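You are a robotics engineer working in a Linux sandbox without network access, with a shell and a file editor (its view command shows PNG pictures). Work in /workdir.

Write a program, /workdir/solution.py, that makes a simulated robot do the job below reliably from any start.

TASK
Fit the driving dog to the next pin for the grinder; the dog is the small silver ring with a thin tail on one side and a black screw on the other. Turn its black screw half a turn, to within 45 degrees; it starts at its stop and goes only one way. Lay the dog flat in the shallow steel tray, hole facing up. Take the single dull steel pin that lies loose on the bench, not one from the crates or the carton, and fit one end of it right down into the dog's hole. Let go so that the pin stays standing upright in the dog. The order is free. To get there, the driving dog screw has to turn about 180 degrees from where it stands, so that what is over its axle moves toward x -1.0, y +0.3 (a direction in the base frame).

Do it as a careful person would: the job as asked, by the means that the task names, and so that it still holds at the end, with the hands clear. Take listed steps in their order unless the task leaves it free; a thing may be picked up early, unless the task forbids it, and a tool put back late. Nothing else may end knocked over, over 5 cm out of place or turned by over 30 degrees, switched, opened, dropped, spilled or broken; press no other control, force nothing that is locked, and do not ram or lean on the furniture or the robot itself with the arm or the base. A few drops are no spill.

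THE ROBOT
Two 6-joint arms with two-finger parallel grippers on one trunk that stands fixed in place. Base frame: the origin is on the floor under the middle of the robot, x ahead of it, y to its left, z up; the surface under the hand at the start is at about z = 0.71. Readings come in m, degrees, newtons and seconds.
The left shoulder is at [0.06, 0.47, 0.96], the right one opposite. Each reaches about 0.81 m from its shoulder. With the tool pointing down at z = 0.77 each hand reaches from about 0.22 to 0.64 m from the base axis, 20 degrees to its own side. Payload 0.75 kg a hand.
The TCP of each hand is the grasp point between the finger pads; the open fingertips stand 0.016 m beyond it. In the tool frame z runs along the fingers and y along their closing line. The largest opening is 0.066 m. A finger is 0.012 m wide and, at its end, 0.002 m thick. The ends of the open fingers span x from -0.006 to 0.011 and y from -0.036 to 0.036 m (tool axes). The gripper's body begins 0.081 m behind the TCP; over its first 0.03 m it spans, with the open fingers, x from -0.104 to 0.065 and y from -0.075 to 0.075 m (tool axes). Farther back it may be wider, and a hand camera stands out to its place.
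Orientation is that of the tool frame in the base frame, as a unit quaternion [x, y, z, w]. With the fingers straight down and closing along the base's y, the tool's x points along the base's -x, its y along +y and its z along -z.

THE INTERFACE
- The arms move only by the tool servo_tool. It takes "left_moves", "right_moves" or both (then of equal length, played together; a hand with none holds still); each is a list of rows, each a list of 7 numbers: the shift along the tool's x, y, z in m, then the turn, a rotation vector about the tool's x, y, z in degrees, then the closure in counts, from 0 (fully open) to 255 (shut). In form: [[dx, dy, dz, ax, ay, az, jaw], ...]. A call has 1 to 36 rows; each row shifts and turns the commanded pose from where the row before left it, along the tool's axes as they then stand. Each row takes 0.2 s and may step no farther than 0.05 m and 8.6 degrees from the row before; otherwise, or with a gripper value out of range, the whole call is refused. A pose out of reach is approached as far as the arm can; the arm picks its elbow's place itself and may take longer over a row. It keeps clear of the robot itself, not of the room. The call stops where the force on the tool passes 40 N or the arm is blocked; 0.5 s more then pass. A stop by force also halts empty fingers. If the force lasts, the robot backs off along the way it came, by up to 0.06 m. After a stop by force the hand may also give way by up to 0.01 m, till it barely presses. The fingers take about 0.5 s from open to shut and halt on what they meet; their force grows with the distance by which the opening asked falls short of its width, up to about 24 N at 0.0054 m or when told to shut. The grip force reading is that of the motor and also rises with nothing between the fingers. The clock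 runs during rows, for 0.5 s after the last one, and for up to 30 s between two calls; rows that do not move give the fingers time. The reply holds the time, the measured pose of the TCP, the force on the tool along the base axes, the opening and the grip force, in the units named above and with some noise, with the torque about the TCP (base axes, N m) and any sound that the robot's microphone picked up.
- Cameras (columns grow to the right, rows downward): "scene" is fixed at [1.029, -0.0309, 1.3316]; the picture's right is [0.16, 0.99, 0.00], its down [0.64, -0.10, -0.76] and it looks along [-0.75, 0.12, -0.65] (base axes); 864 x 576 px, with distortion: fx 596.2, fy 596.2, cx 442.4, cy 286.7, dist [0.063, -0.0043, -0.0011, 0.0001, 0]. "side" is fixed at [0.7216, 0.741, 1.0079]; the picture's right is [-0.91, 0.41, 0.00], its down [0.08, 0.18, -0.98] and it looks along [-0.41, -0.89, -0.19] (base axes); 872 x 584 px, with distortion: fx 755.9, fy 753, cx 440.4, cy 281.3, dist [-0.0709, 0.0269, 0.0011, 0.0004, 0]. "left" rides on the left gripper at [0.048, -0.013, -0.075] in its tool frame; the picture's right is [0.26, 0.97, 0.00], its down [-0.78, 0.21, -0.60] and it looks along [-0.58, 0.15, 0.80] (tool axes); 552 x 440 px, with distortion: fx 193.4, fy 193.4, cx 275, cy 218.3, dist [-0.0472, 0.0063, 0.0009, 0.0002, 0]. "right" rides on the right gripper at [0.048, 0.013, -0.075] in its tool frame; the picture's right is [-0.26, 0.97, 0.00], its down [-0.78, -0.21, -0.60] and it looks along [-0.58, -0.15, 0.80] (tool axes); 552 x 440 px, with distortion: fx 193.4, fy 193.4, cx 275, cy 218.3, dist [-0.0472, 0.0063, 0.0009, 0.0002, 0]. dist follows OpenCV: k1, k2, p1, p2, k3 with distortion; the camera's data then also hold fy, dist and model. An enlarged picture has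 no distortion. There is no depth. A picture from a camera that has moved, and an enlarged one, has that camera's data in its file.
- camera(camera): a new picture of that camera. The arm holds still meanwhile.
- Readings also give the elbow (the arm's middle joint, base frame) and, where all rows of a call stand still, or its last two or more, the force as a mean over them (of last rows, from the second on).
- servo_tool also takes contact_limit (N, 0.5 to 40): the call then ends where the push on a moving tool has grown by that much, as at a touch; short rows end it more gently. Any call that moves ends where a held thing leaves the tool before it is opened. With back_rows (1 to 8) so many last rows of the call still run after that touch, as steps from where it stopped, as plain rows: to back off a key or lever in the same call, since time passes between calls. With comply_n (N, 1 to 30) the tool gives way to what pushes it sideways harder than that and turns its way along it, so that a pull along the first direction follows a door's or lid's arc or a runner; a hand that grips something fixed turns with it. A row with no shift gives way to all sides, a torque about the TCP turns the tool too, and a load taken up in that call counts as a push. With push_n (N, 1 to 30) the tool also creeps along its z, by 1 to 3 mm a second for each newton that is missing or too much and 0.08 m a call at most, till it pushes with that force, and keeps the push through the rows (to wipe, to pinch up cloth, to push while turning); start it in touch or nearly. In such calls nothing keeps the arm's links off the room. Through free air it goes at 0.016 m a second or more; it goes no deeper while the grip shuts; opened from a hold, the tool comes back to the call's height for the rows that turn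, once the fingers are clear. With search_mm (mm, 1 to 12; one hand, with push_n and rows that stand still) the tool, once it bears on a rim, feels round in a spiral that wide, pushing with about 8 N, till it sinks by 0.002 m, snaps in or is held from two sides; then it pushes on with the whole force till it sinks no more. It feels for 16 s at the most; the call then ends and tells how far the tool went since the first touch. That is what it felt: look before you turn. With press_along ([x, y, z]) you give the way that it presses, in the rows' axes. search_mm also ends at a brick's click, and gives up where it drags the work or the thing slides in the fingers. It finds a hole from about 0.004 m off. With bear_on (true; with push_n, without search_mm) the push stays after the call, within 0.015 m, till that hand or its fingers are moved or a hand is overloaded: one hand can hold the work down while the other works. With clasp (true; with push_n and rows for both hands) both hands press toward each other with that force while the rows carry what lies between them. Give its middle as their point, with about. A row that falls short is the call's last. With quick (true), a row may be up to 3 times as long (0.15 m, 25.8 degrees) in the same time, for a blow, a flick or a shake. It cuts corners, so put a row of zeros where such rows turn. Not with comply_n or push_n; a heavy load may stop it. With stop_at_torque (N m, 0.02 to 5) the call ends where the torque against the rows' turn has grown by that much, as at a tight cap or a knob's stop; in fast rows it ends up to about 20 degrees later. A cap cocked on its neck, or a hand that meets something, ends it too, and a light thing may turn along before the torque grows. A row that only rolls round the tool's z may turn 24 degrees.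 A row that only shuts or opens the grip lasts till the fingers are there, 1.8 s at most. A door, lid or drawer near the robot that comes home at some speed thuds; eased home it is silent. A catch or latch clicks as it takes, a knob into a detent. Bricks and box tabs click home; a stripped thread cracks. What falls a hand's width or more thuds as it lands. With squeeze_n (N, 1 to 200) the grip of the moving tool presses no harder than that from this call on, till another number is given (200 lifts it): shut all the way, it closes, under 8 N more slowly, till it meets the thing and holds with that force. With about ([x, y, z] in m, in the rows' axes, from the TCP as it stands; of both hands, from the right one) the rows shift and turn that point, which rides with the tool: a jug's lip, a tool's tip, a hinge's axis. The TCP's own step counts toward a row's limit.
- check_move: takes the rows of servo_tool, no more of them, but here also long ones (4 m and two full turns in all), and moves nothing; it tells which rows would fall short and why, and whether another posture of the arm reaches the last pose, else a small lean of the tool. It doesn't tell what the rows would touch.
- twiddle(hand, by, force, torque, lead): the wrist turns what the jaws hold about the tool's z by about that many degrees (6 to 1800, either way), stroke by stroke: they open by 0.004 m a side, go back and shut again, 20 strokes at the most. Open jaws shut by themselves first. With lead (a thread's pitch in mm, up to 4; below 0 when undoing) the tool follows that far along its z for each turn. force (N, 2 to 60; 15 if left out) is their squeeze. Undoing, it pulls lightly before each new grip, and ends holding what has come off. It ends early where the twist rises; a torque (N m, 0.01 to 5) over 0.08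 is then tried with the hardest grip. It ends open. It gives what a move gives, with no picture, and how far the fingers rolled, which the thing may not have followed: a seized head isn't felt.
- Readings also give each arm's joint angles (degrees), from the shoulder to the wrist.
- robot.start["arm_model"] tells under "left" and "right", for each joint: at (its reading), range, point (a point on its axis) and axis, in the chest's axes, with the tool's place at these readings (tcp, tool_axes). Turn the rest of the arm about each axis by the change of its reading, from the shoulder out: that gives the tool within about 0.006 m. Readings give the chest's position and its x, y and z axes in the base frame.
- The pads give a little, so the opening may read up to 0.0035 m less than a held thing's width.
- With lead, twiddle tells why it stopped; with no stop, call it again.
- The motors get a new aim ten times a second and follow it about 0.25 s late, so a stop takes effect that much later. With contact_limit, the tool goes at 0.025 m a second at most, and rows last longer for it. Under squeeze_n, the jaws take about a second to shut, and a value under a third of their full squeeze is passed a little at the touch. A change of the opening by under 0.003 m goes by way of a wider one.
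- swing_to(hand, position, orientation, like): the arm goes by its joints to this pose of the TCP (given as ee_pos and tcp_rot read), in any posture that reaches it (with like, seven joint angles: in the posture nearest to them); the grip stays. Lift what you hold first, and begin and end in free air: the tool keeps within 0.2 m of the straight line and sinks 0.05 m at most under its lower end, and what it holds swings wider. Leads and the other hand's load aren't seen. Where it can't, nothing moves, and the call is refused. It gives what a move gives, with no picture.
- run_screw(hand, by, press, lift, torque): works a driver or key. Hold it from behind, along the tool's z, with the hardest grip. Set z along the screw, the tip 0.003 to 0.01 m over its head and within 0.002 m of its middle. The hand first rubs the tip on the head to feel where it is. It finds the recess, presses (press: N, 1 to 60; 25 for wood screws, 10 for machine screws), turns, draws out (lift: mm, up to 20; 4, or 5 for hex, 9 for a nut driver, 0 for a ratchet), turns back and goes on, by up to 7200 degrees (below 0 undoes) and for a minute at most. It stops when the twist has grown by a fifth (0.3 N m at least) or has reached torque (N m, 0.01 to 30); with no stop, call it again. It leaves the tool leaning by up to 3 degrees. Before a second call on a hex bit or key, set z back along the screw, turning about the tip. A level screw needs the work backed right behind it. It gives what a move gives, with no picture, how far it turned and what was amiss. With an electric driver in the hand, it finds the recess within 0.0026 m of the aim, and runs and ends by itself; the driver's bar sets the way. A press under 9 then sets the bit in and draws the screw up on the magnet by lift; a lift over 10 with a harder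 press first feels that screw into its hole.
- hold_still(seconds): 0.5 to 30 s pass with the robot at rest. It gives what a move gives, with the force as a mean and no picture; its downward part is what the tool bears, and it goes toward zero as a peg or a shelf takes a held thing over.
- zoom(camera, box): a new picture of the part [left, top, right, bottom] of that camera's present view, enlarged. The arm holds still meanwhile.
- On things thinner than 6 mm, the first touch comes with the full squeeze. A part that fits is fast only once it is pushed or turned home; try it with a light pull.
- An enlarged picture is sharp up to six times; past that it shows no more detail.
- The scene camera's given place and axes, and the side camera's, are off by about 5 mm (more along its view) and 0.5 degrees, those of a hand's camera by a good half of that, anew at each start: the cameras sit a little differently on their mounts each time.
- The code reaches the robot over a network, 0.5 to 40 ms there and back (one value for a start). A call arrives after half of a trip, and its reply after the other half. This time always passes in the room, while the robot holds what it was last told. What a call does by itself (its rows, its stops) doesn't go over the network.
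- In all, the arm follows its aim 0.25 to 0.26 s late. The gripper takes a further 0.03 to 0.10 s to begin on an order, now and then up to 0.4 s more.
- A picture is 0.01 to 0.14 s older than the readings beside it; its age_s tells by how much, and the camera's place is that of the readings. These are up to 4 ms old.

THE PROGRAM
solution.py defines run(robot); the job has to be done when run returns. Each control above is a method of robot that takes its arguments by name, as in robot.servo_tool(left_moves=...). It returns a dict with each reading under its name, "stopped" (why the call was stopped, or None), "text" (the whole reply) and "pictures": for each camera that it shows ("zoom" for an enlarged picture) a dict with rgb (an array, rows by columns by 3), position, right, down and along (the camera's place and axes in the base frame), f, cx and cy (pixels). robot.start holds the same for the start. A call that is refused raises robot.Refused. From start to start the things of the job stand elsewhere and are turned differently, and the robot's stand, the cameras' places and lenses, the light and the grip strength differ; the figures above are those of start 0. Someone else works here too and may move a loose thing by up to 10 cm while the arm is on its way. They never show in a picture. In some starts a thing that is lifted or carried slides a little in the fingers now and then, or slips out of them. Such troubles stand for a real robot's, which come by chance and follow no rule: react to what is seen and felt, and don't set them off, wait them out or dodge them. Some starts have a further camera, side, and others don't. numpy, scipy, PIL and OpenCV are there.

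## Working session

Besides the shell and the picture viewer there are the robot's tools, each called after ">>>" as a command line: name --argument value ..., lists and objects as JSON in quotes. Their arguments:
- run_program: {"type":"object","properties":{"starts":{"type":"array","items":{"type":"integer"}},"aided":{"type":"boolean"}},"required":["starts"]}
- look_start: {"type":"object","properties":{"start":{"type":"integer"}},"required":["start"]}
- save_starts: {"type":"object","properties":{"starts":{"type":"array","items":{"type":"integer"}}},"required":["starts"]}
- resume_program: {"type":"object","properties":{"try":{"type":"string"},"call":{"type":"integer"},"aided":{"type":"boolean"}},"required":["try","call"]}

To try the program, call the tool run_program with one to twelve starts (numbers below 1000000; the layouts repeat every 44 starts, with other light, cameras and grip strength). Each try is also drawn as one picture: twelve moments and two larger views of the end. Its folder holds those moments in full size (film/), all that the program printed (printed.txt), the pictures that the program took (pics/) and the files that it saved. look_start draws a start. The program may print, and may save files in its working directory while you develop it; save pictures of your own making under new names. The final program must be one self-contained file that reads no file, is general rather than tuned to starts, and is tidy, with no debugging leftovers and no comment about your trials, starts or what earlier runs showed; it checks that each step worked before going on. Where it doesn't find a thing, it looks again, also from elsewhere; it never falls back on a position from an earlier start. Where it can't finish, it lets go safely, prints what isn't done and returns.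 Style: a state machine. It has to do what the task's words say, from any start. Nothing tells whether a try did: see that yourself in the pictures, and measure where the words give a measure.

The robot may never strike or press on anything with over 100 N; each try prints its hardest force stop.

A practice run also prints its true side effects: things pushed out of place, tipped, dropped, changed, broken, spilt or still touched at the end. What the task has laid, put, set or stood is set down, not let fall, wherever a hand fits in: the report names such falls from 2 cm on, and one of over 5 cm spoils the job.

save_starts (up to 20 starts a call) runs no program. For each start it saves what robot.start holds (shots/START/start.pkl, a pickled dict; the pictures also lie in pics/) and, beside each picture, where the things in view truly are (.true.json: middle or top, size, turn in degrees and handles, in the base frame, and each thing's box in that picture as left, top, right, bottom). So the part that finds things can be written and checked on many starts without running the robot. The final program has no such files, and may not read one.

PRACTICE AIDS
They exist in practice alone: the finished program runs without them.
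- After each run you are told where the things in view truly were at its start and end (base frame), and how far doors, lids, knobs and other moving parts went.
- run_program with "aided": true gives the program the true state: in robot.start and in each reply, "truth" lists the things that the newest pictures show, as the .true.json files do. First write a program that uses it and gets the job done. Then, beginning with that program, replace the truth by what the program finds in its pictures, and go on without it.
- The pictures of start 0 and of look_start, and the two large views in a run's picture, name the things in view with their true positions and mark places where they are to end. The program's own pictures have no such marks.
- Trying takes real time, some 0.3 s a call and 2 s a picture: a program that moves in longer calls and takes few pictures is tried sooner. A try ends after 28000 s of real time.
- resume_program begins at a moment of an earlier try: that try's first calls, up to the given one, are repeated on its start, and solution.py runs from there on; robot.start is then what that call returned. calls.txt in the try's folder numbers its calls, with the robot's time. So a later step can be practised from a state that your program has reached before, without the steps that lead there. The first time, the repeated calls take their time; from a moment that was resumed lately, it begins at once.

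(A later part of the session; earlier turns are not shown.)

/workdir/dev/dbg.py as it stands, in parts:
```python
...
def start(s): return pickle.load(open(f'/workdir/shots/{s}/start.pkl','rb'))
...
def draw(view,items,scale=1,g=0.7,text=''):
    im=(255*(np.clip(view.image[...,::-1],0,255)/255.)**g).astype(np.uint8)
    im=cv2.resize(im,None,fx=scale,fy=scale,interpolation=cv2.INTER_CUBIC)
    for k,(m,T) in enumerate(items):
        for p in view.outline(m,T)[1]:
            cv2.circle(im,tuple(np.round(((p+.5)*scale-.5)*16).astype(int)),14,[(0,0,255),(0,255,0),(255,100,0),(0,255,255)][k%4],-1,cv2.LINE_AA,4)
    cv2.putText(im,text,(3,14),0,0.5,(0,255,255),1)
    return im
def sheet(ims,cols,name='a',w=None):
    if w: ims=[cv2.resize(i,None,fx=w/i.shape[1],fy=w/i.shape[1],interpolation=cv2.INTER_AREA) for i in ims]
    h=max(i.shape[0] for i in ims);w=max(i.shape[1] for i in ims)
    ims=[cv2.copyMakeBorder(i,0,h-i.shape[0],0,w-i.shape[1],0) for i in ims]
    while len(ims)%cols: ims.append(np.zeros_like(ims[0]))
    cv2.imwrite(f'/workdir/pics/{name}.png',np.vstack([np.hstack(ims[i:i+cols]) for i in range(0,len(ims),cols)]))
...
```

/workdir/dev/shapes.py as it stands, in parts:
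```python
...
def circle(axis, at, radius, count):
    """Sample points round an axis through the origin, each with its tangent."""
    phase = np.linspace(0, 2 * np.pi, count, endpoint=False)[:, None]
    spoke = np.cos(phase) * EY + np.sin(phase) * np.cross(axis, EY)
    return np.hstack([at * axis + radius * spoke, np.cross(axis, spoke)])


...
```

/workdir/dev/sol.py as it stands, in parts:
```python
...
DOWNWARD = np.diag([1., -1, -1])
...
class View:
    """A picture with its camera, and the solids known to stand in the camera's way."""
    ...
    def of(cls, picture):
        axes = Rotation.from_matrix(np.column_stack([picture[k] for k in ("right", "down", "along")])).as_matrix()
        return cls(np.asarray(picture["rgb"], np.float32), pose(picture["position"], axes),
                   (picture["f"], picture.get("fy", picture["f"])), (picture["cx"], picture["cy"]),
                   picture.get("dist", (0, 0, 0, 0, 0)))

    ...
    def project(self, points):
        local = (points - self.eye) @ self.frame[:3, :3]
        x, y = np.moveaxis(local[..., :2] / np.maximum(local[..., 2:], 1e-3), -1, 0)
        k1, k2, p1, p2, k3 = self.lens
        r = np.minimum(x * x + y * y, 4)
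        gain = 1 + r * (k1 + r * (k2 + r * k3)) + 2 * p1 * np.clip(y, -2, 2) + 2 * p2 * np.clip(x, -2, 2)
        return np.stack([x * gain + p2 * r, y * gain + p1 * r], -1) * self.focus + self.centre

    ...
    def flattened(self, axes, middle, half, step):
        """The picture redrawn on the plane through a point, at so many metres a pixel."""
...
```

View /workdir/pics/a.png

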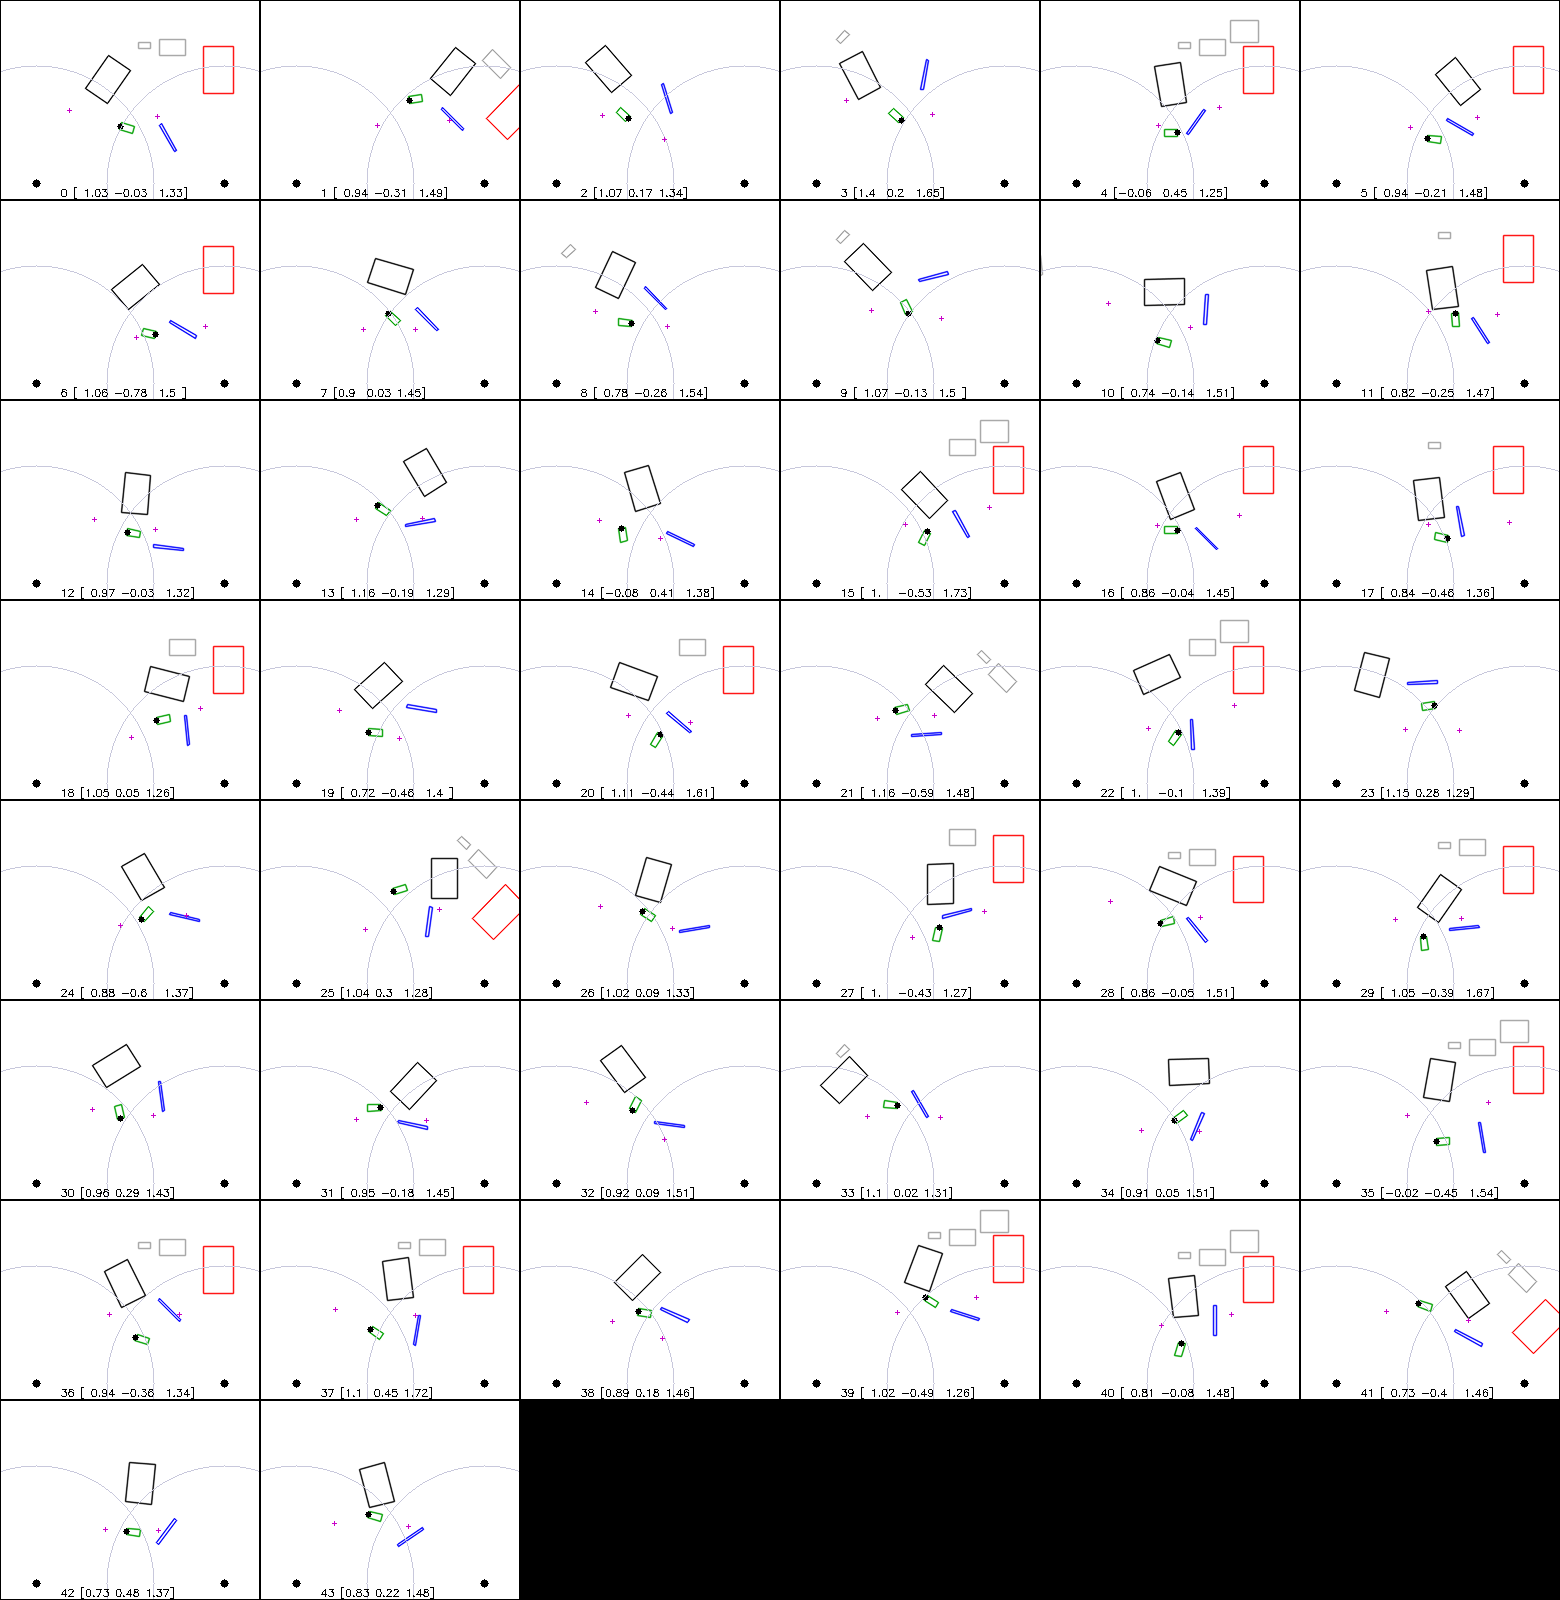

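```bash
cd /workdir/dev; cat > t9.py <<'EOF'
from dbg import *
ims=[]
for s in (0,7,23,31):
    v=View.of(start(s)['pictures']['scene'])
    f=v.flattened(DOWNWARD,np.array([0.1,0,0.833]),(0.2,0.7),0.002)
    im=draw(f,[],1,0.5)
    for x in (0.1,0.15,0.2): 
        for y in np.arange(-.7,.7,.1): cv2.circle(im,tuple(f.project(np.array([x,y,.833])).astype(int)),1,(0,0,255))
    ims.append(im)
sheet(ims,4)
print({tuple(np.round(start(s)['chest position'],3)) for s in range(48)})
EOF
python3 t9.py
```

```text
{(np.float64(-0.0), np.float64(0.0), np.float64(0.96))}
```

View /workdir/pics/a.png

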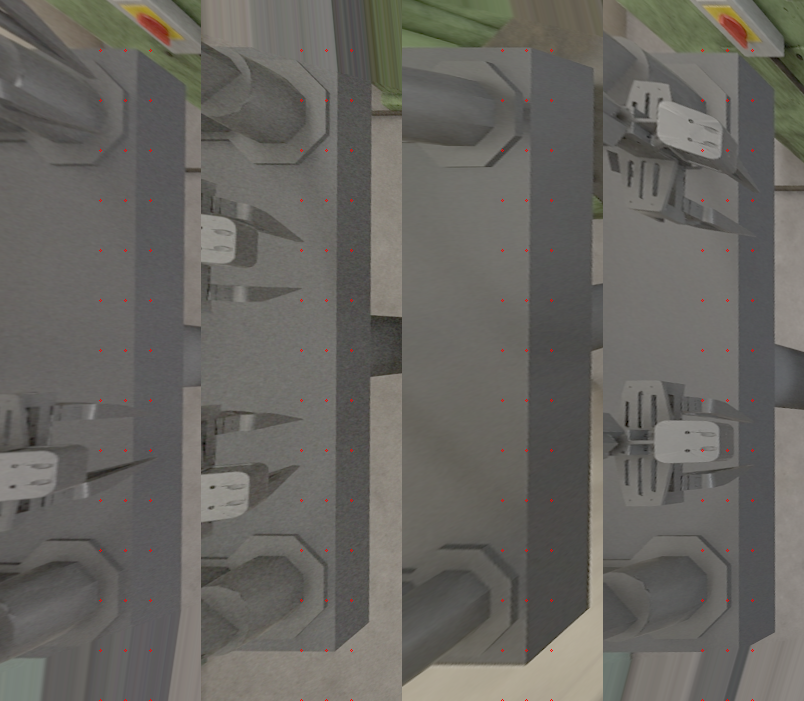

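```bash
cd /workdir/dev; wc -l *.py; cat build.py; cat geo.py; cat kin.py
```

```text
   110 arm.py
    97 arm0.py
    11 build.py
    53 dbg.py
    48 devtools.py
    47 exp1.py
    85 exp2.py
    16 exp3.py
   109 eyes.py
    79 geo.py
    79 kin.py
   145 shapes.py
   847 sol.py
    16 t1.py
    25 t2.py
    18 t3.py
    16 t4.py
    24 t5.py
    25 t6.py
    17 t7.py
    15 t8.py
    11 t9.py
   183 vision.py
  2076 total
import sys,re
# build.py [final] main_module
final=sys.argv[1]=='final'
mods=['geo','kin','shapes','vision']+([] if final else ['devtools'])+['arm','eyes']+sys.argv[1+final:]
out=''
for m in mods:
    s=open(f'/workdir/dev/{m}.py').read()
    s=re.sub(r'^from \w+ import \*\n','',s,flags=re.M)
    out+=s.strip('\n')+'\n\n\n'
open('/workdir/solution.py','w').write(out.rstrip()+'\n')
open('/workdir/dev/sol.py','w').write(out)
import numpy as np
import cv2
from scipy.spatial.transform import Rotation

# --------------------------------------------------------------------------- geometry

EX, EY, EZ = np.eye(3)


def unit(v):
    v = np.asarray(v, float)
    return v / np.maximum(np.linalg.norm(v, axis=-1, keepdims=True), 1e-12)


def pose(position=(0, 0, 0), axes=None):
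    T = np.eye(4)
    T[:3, 3] = position
    if axes is not None:
        T[:3, :3] = axes
    return T


def turn(degrees, about=(0, 0, 0)):
    """The turn by a rotation vector, in degrees, about a point."""
    R = cv2.Rodrigues(np.radians(np.asarray(degrees, float)))[0]
    return pose(about - R @ about, R)


def inv(T):
    return pose(-T[:3, :3].T @ T[:3, 3], T[:3, :3].T)


def apply(T, points):
    return np.asarray(points) @ T[:3, :3].T + T[:3, 3]


def rotvec(T):
    return Rotation.from_matrix(T[:3, :3]).as_rotvec(degrees=True)


def gap(A, B):
    """Distance (m) and angle (degrees) between two poses."""
    return np.linalg.norm(A[:3, 3] - B[:3, 3]), np.linalg.norm(rotvec(inv(A) @ B))


def offset(A, B):
    """The shift (mm) and the turn (degrees) from A to B, along the base axes."""
    return np.r_[1000 * (B[:3, 3] - A[:3, 3]), rotvec(B @ inv(A))]


def blend(A, B, s):
    T = A @ turn(s * rotvec(inv(A) @ B))
    T[:3, 3] = A[:3, 3] + s * (B[:3, 3] - A[:3, 3])
    return T


def angle(a, b):
    return np.degrees(np.arccos(np.clip(unit(a) @ unit(b), -1, 1)))


def swing(a, b, about=(0, 0, 0)):
    """The shortest turn that takes direction a to direction b."""
    return turn(unit(np.cross(a, b)) * angle(a, b), about)


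def flat(x, y, z, yaw):
    return pose((x, y, z)) @ turn(yaw * EZ)


def heading(v):
    return np.degrees(np.arctan2(v[1], v[0]))


def raised(T, height):
    return pose(height * EZ) @ T


def wrap(degrees):
    return (degrees + 180) % 360 - 180
from geo import *
import math

# --------------------------------------------------------------------------- kinematics


class Chain:
    """One arm: waist, shoulder, elbow and a three-axis wrist. The bias is what the joints truly add to their readings."""

    TOOL = np.array([[0., 0, 1], [0, 1, 0], [-1, 0, 0]])
    MOVING = [0, 1, 3, 4, 5, 6]

    def __init__(self, model, chest):
        point = np.array(model["point"]) + chest
        upper = point[3] - point[1]
        self.shoulder = point[1]
        self.upper = np.linalg.norm(upper)
        self.crook = angle(upper, EZ) * np.sign(np.cross(EZ, upper) @ model["axis"][1]) - model["at"][1]
        self.fore = np.linalg.norm(point[5] - point[3])
        self.hand = np.linalg.norm(np.array(model["tcp"]) + chest - point[5])
        mirror = np.sign(model["axis"][0][2])
        self.sign = np.array([mirror, 1, 1, mirror, 1, mirror])
        self.low, self.high = np.array(model["range"])[self.MOVING].T
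        self.bias = np.zeros(6)

    def frames(self, joints):
        """The tool's pose, and each joint's place and axis."""
        q = (joints + self.bias) * self.sign + (0, self.crook - 90, -self.crook, 0, 0, 0)
        R, place, places, axes = np.eye(3), self.shoulder, [], []
        for value, axis, link in zip(np.radians(q), (EZ, EY, EY, EX, EY, EX), (0, self.upper, self.fore, 0, 0, self.hand)):
            places.append(place)
            axes.append(R @ axis)
            R = R @ cv2.Rodrigues(value * axis)[0]
            place = place + link * R[:, 0]
        return pose(place, R @ self.TOOL), np.array(places), np.array(axes) * self.sign[:, None]

    def forward(self, joints):
        return self.frames(joints)[0]

    def jacobian(self, joints, point=None):
        """Millimetres and degrees of a point on the tool for a degree of each joint."""
        T, places, axes = self.frames(joints)
        levers = (T[:3, 3] if point is None else point) - places
        return np.vstack([1000 * np.radians(np.cross(axes, levers).T), axes.T])

    def inverse(self, T):
        """Both wrist postures for a tool pose, whatever the joints' ranges; none if it is too far."""
        x, y, z = T[:3, 3] - self.hand * T[:3, 2] - self.shoulder
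        span = math.sqrt(x * x + y * y + z * z)
        cosine = (span ** 2 - self.upper ** 2 - self.fore ** 2) / (2 * self.upper * self.fore)
        if abs(cosine) >= 1:
            return []
        waist, bend = math.atan2(y, x), math.acos(cosine)
        lean = math.acos(z / span) - math.atan2(self.fore * math.sin(bend), self.upper + self.fore * cosine)
        cw, sw, cf, sf = math.cos(waist), math.sin(waist), math.cos(lean + bend), math.sin(lean + bend)
        forearm = np.array([[cw * sf, sw * sf, cf], [-sw, cw, 0], [-cw * cf, -sw * cf, sf]])
        W = forearm @ T[:3, :3] @ self.TOOL.T
        pitch = math.acos(max(-1, min(1, W[0, 0])))
        roll, spin = math.atan2(W[1, 0], -W[2, 0]), math.atan2(W[0, 1], W[0, 2])
        q = np.degrees([waist, lean, bend, roll, pitch, spin]) + (0, -self.crook, self.crook, 0, 0, 0)
        flipped = q * (1, 1, 1, 1, -1, 1) + (0, 0, 0, 180, 0, 180)
        return [wrap(posture * self.sign - self.bias) for posture in (q, flipped)]

    def room(self, joints):
        """Degrees left to the nearest end of a joint's range, a nearly straight elbow counting as one."""
        return min((joints - self.low).min(), (self.high - joints).min(), (joints[2] - self.crook - 8) / 3)

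    def follow(self, T, joints, stiffness=1.0):
        """The joints near the given ones that come closest to a pose."""
        weight = np.array([1, 1, 1, stiffness, stiffness, stiffness])
        q = joints.copy()
        for _ in range(12):
            miss = offset(self.forward(q), T) * weight
            J = self.jacobian(q) * weight[:, None]
            step = np.linalg.solve(J.T @ J + 0.002 * np.eye(6), J.T @ miss + 0.002 * (joints - q))
            q = q + step * min(1, 12 / max(abs(step).max(), 1e-9))
            if abs(step).max() < 0.005:
                break
        return q
```

```bash
cd /workdir/dev; cat shapes.py; cat vision.py
```

```text
from kin import *
from scipy.spatial import ConvexHull

# --------------------------------------------------------------------------- shapes


def segment(a, b, count):
    """Sample points along a straight edge, each with its tangent."""
    a, b = np.asarray(a, float), np.asarray(b, float)
    s = (np.arange(count)[:, None] + 0.5) / count
    return np.hstack([a + s * (b - a), np.tile(unit(b - a), (count, 1))])


def circle(axis, at, radius, count):
    """Sample points round an axis through the origin, each with its tangent."""
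    phase = np.linspace(0, 2 * np.pi, count, endpoint=False)[:, None]
    spoke = np.cos(phase) * EY + np.sin(phase) * np.cross(axis, EY)
    return np.hstack([at * axis + radius * spoke, np.cross(axis, spoke)])


def flanks(axis, start, end, radius, count, eye):
    """The two lines that bound a cylinder as seen from the eye."""
    across = eye - (eye @ axis) * axis
    ratio = radius / max(np.linalg.norm(across), radius)
    front = unit(across)
    side = np.cross(axis, front) * np.sqrt(1 - ratio ** 2)
    feet = [radius * (ratio * front + sign * side) for sign in (-1, 1)]
    return np.vstack([segment(foot + start * axis, foot + end * axis, count) for foot in feet])


def corners(xs, ys, zs):
    return np.array([(x, y, z) for x in xs for y in ys for z in zs], float)


class Solid:
    """A convex body, as the half-spaces that bound it."""

    def __init__(self, planes):
        self.planes = planes

    @classmethod
    def around(cls, points):
        return cls(np.unique(ConvexHull(points).equations.round(7), axis=0))

    @classmethod
    def rod(cls, axis, start, end, radius, bevel=0.0):
        rings = [(start, radius - bevel), (start + bevel, radius), (end - bevel, radius), (end, radius - bevel)]
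        return cls.around(np.vstack([circle(axis, at, r, 20)[:, :3] for at, r in rings])).grown(-0.0001)

    def moved(self, T):
        return Solid(self.planes @ inv(T))

    def grown(self, margin):
        return Solid(self.planes - (0, 0, 0, margin))

    def distance(self, points):
        return (points @ self.planes[:, :3].T + self.planes[:, 3]).max(axis=-1)

    def hides(self, eye, points):
        outside = points @ self.planes[:, :3].T + self.planes[:, 3]
        rate = (eye - points) @ self.planes[:, :3].T + 1e-12
        cut = -outside / rate
        return np.where(rate < 0, cut, 0).max(axis=1, initial=0) < np.where(rate > 0, cut, 1).min(axis=1, initial=1)


class Dog:
    """Origin in the middle of the ring, x toward the screw, z along the hole."""

    name = "dog"
    RING, BORE, REST, WEIGHT = 0.017, 0.0065, 0.007, 0.9
    TAIL, TAIL_END = 0.0035, -0.050
    HEAD, HEAD_START, HEAD_END = 0.0067, 0.023, 0.034
    period, yaw_step = 360, 8
    bounds = corners((TAIL_END, HEAD_END), (-RING, RING), (-REST, REST))
    solids = [Solid.rod(EZ, -REST, REST, RING, 0.001), Solid.rod(EX, TAIL_END, HEAD_START, TAIL - 0.0005),
              Solid.rod(EX, HEAD_START, HEAD_END, HEAD - 0.0003)]
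    rims = np.vstack([circle(EZ, s * z, r, n) for s in (-1, 1) for z, r, n in
                      ((0.007, 0.016, 36), (0.006, 0.017, 36), (0.007, 0.007, 20))]
                     + [circle(EX, TAIL_END, TAIL - 0.0005, 8), circle(EX, HEAD_START, HEAD - 0.0002, 18),
                        circle(EX, HEAD_END, HEAD - 0.0002, 18)])
    halo = np.vstack([segment((-0.06, s * 0.018, 0), (-0.03, s * 0.018, 0), 3) for s in (-1, 1)]
                     + [segment((-0.03, s * 0.04, 0), (0.05, s * 0.04, 0), 6) for s in (-1, 1)]
                     + [segment((x, -0.012, 0), (x, 0.012, 0), 4) for x in (-0.066, 0.054)])[:, :3]

    def edges(self, eye):
        return np.vstack([self.rims, flanks(EZ, -0.006, 0.006, self.RING, 5, eye),
                          flanks(EX, self.TAIL_END + 0.001, -self.RING, self.TAIL, 12, eye),
                          flanks(EX, self.HEAD_START, self.HEAD_END, self.HEAD, 6, eye)])


class Pin:
    """Origin in the middle, x along the pin."""

    name = "pin"
    HALF, REST, WEIGHT = 0.075, 0.006, 1.3
    period, yaw_step = 180, 1.5
    bounds = corners((-HALF, HALF), (-REST, REST), (-REST, REST))
    solids = [Solid.rod(EX, -HALF, HALF, REST, 0.001)]
    rims = np.vstack([circle(EX, x, 0.005, 16) for x in (-HALF, HALF)])
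    halo = np.vstack([segment((-0.08, y, 0), (0.08, y, 0), 6) for y in (-0.03, -0.02, 0.02, 0.03)]
                     + [segment((x, -0.012, 0), (x, 0.012, 0), 6) for x in (-0.092, 0.092)])[:, :3]

    def edges(self, eye):
        return np.vstack([self.rims, flanks(EX, 0.001 - self.HALF, self.HALF - 0.001, self.REST, 40, eye)])


class Tray:
    """Origin in the middle of the rim, x along the long side."""

    name = "tray"
    LONG, WIDE, WALL, REST, FLOOR = 0.1, 0.065, 0.003, 0.025, 0.003
    period, yaw_step = 180, 1.5
    bounds = corners((-LONG, LONG), (-WIDE, WIDE), (-REST, 0))
    solids = [Solid.around(bounds).grown(-0.002)]
    halo = circle(EZ, 0, 1, 24)[:, :3] * (0.17, 0.135, 0)

    def edges(self, eye):
        lines = []
        for inset, z in ((0.0003, -0.0003), (self.WALL - 0.0003, -0.0003), (0.0005, 0.001 - self.REST)):
            x, y = self.LONG - inset, self.WIDE - inset
            for s in (-1, 1):
                lines += [segment((0.008 - x, s * y, z), (x - 0.008, s * y, z), 14),
                          segment((s * x, 0.008 - y, z), (s * x, y - 0.008, z), 10)]
        return np.vstack(lines)


class Fingers:
    """The two fingers at a given opening, in the tool frame."""

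    TIP = np.array([(-1.3, -0.25, 16), (8.5, -0.15, 16.2), (8.5, 1.35, 16.2), (-1.3, 1.35, 16)]) / 1000
    KNEE = np.array([(-17, 4.1, -28), (17.8, 2.75, -28), (17.8, 19.9, -28), (-17, 19.9, -28)]) / 1000
    ROOT = corners((-0.029, 0.027), (0.007, 0.026), (-0.044, -0.056))

    def __init__(self, opening):
        self.sides = [pose((0, s * opening / 2, 0), np.diag([1, s, 1])) for s in (-1, 1)]
        parts = [Solid.around(np.vstack([self.KNEE, end])).grown(-0.0003) for end in (self.TIP, self.ROOT)]
        self.solids = [part.moved(side) for part in parts for side in self.sides]
        self.bounds = corners((-0.008, 0.012), (-opening / 2 - 0.006, opening / 2 + 0.006), (0, 0.016))

    def edges(self, eye):
        lines = [(self.TIP[0], self.TIP[1], 8)] + [(a, a + 0.5 * (b - a), 12) for a, b in zip(self.TIP, self.KNEE)]
        return np.vstack([segment(apply(side, a), apply(side, b), n) for a, b, n in lines for side in self.sides])


DOG, PIN, TRAY = Dog(), Pin(), Tray()
from shapes import *
from collections import namedtuple

# --------------------------------------------------------------------------- vision

Fit = namedtuple("Fit", "pose quality seen covariance")
DOWNWARD = np.diag([1., -1, -1])
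BINS = 12


class View:
    """A picture with its camera, and the solids known to stand in the camera's way."""

    def __init__(self, image, frame, focus, centre, lens=(0, 0, 0, 0, 0), screens=()):
        self.image, self.frame, self.lens, self.screens = image, frame, lens, list(screens)
        self.focus, self.centre = np.asarray(focus, float), np.asarray(centre, float)
        self.size = np.array(image.shape[1::-1])
        self.slopes = {}

    @classmethod
    def of(cls, picture):
        axes = Rotation.from_matrix(np.column_stack([picture[k] for k in ("right", "down", "along")])).as_matrix()
        return cls(np.asarray(picture["rgb"], np.float32), pose(picture["position"], axes),
                   (picture["f"], picture.get("fy", picture["f"])), (picture["cx"], picture["cy"]),
                   picture.get("dist", (0, 0, 0, 0, 0)))

    @property
    def eye(self):
        return self.frame[:3, 3]

    def project(self, points):
        local = (points - self.eye) @ self.frame[:3, :3]
        x, y = np.moveaxis(local[..., :2] / np.maximum(local[..., 2:], 1e-3), -1, 0)
        k1, k2, p1, p2, k3 = self.lens
        r = np.minimum(x * x + y * y, 4)
        gain = 1 + r * (k1 + r * (k2 + r * k3)) + 2 * p1 * np.clip(y, -2, 2) + 2 * p2 * np.clip(x, -2, 2)
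        return np.stack([x * gain + p2 * r, y * gain + p1 * r], -1) * self.focus + self.centre

    def holds(self, pixels, border=3):
        return ((pixels > border) & (pixels < self.size - 1 - border)).all(axis=-1)

    def flattened(self, axes, middle, half, step):
        """The picture redrawn on the plane through a point, at so many metres a pixel."""
        half = np.ceil(np.asarray(half) / step)
        grid = np.stack(np.meshgrid(np.arange(-half[0], half[0] + 1), np.arange(-half[1], half[1] + 1)), -1)
        source = self.project(middle + step * grid @ axes[:, :2].T).astype(np.float32)
        shrink = step * self.focus[0] / np.linalg.norm(middle - self.eye)
        image = cv2.GaussianBlur(self.image, (0, 0), max(0.3, 0.4 * shrink))
        local = (middle - self.eye) @ axes
        return View(cv2.remap(image, source, None, cv2.INTER_CUBIC, borderMode=cv2.BORDER_REPLICATE),
                    pose(self.eye, axes), [local[2] / step] * 2, half - local[:2] / step, screens=self.screens)

    def slope(self, blur):
        """The picture's gradients, in units of what a plain surface shows."""
        if blur not in self.slopes:
            image = cv2.GaussianBlur(self.image, (0, 0), blur)
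            gx, gy = (cv2.Scharr(image, -1, *order) / 32 for order in ((1, 0), (0, 1)))
            plain = np.percentile(np.sqrt((gx[::3, ::3] ** 2 + gy[::3, ::3] ** 2).sum(-1)), 35) + 0.25
            self.slopes[blur] = gx / plain, gy / plain
        return self.slopes[blur]

    def edge_maps(self):
        """For each direction, how surely an edge facing that way passes each pixel."""
        gx, gy = self.slope(0.8)
        maps = []
        for phase in np.arange(BINS) * np.pi / BINS:
            c, s = math.cos(phase), math.sin(phase)
            across = contrast(gx, gy, c, s)
            beside = [cv2.warpAffine(across, np.float32([[1, 0, k * c], [0, 1, k * s]]), across.shape[::-1])
                      for k in (-1, 1)]
            ridge = certainty(across) * (across > 0.9 * np.maximum(*beside))
            maps.append(cv2.GaussianBlur(cv2.dilate(ridge, cv2.getStructuringElement(cv2.MORPH_CROSS, (3, 3))), (0, 0), 0.9))
        return maps

    def outline(self, model, T):
        """A model's visible edge samples: own points, pixels and normals, and the share not screened off."""
        eye = apply(inv(T), self.eye)
        edges = model.edges(eye)
        for solid in model.solids:
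            edges = edges[~solid.hides(eye, edges[:, :3])]
        points = apply(T, edges[:, :3])
        pixels = self.project(points)
        free = self.holds(pixels)
        for solid in self.screens:
            free &= ~solid.hides(self.eye, points)
        along = unit(self.project(points + 1e-4 * edges[:, 3:] @ T[:3, :3].T) - pixels)
        return edges[free, :3], pixels[free], along[free, ::-1] * (1, -1), free.mean()

    def crossings(self, pixels, normals, reach, blur):
        """Where edges cross each normal within reach, and how surely."""
        steps = np.arange(-reach - 1, reach + 2, dtype=float)
        line = pixels[:, None] + steps[:, None] * normals[:, None]
        aside = blur * 2 * normals[:, None, ::-1] * (1, -1)
        gx, gy = (sum(cv2.remap(g, (line + k * aside).astype(np.float32), None, cv2.INTER_CUBIC) for k in (-1, 0, 1)) / 3
                  for g in self.slope(blur))
        profile = contrast(gx, gy, normals[:, 0, None, None], normals[:, 1, None, None])
        before, here, after = profile[:, :-2], profile[:, 1:-1], profile[:, 2:]
        peak = (here > before) & (here >= after)
        where = steps[1:-1] + peak * 0.5 * (after - before) / np.maximum(2 * here - before - after, 1e-6)
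        return where, peak * certainty(1.5 * here)


def contrast(gx, gy, c, s):
    across, along = (np.sqrt(np.einsum("...k,...k", g, g)) for g in (gx * c + gy * s, gy * c - gx * s))
    return np.maximum(across - along, 0) * (along < 0.5 * across)


def certainty(strength):
    return strength ** 2 / (strength ** 2 + 7)


def search(view, model, guesses, reach, keep, crowding=0.0):
    """Slide each guess over a flattened view; the best-matching poses with their scores."""
    step = ((guesses[0][:3, 3] - view.eye) @ view.frame[:3, 2]) / view.focus[0]
    r = int(np.ceil(reach / step))
    maps = [np.pad(m, r) for m in view.edge_maps()]
    clutter = np.max(maps, axis=0)
    found = []
    for T in guesses:
        _, pixels, normals, seen = view.outline(model, T)
        if len(pixels) < 12:
            continue
        bins = np.round(np.arctan2(normals[:, 1], normals[:, 0]) * BINS / np.pi).astype(int) % BINS
        score = np.zeros((2 * r + 1, 2 * r + 1), np.float32)
        for (u, v), k in zip(np.round(pixels).astype(int), bins):
            score += maps[k][v:v + 2 * r + 1, u:u + 2 * r + 1]
        score *= seen ** 0.3 / len(pixels)
        if crowding:
            halo = view.project(apply(T, model.halo))
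            for u, v in np.round(halo[view.holds(halo)]).astype(int):
                score -= crowding / len(halo) * clutter[v:v + 2 * r + 1, u:u + 2 * r + 1]
        _, best, _, where = cv2.minMaxLoc(score)
        depth = (T[:3, 3] - view.eye) @ view.frame[:3, 2]
        found.append((best, pose(view.frame[:3, :2] @ (np.array(where) - r) * depth / view.focus[0]) @ T))
    return sorted(found, key=lambda item: -item[0])[:keep]


def refine(view, model, T, prior, spread, widths=(6, 4, 3, 2, 1.5, 1, 1, 0.8)):
    """Pull a pose onto the picture's edges. The spread (mm and degrees, own axes) ties it to the prior."""
    tie = 1 / np.asarray(spread, float) ** 2
    nudges = [pose(1e-4 * e) for e in np.eye(3)] + [turn(0.1 * e) for e in np.eye(3)]
    for width in widths:
        points, pixels, normals, seen = view.outline(model, T)
        if len(points) < 12:
            return Fit(T, 0.0, seen, np.diag(1 / tie))
        where, sure = view.crossings(pixels, normals, int(2.5 * width + 1), 1.8 if width > 2 else 1.0)
        J = np.column_stack([10 * ((view.project(apply(T @ n, points)) - pixels) * normals).sum(1) for n in nudges])
        away = offset(np.eye(4), inv(prior) @ T)
        step = np.zeros(6)
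        for _ in range(4):
            pull = sure * np.exp(-0.5 * ((where - (J @ step)[:, None]) / width) ** 2)
            support = pull.max(axis=1)
            pull = pull ** 2 / ((pull ** 2).sum(axis=1, keepdims=True) + 0.08) / (1 + width ** 2)
            covariance = np.linalg.inv((J.T * pull.sum(1)) @ J + np.diag(tie))
            step = covariance @ (J.T @ (pull * where).sum(1) - tie * away)
        T = T @ pose(step[:3] / 1000) @ turn(step[3:])
    to_base = np.kron(np.eye(2), T[:3, :3])
    return Fit(T, float(support.mean()), seen, to_base @ covariance @ to_base.T)


def locate(view, model, guess, spread, reach, level=False, yaws=(0,)):
    """Find a model within reach of a guess. With level, it is slid along the bench rather than across the view."""
    middle = guess[:3, 3]
    ray = unit(middle - view.eye)
    axes = DOWNWARD if level else (swing(view.frame[:3, 2], ray) @ view.frame)[:3, :3]
    size = np.linalg.norm(model.bounds, axis=1).max()
    coarse = view.flattened(axes, middle, [1.5 * size + reach] * 2, max(size / 110, reach / 120))
    scatter = np.random.default_rng(0).uniform(-1.6, 1.6, (max(60 // len(yaws), 1), 6)) * spread
    scatter[0] = 0
    guesses = [pose(ray * (ray @ guess[:3, :3] @ d[:3]) / 1000) @ guess @ turn(yaw * EZ) @ turn(d[3:])
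               for yaw in yaws for d in scatter]

    def settled(T):
        prior = guess @ turn(heading((inv(guess) @ T)[:3, 0]) * EZ) if len(yaws) > 1 else guess
        return refine(view, model, T, prior, spread)

    def merit(fit):
        return fit.quality * fit.seen ** 0.2

    best = max([settled(guess)] + [settled(T) for _, T in search(coarse, model, guesses, reach, 4)], key=merit)
    shaken = [best.pose @ turn(sign * min(spread[k], 3) * np.eye(3)[k - 3]) for k in (4, 5) for sign in (-1, 1)]
    shaken += [pose(sign * 0.025 * (middle - view.eye)) @ best.pose for sign in (-1, 1)]
    return max([best] + [settled(T) for T in shaken], key=merit)
```

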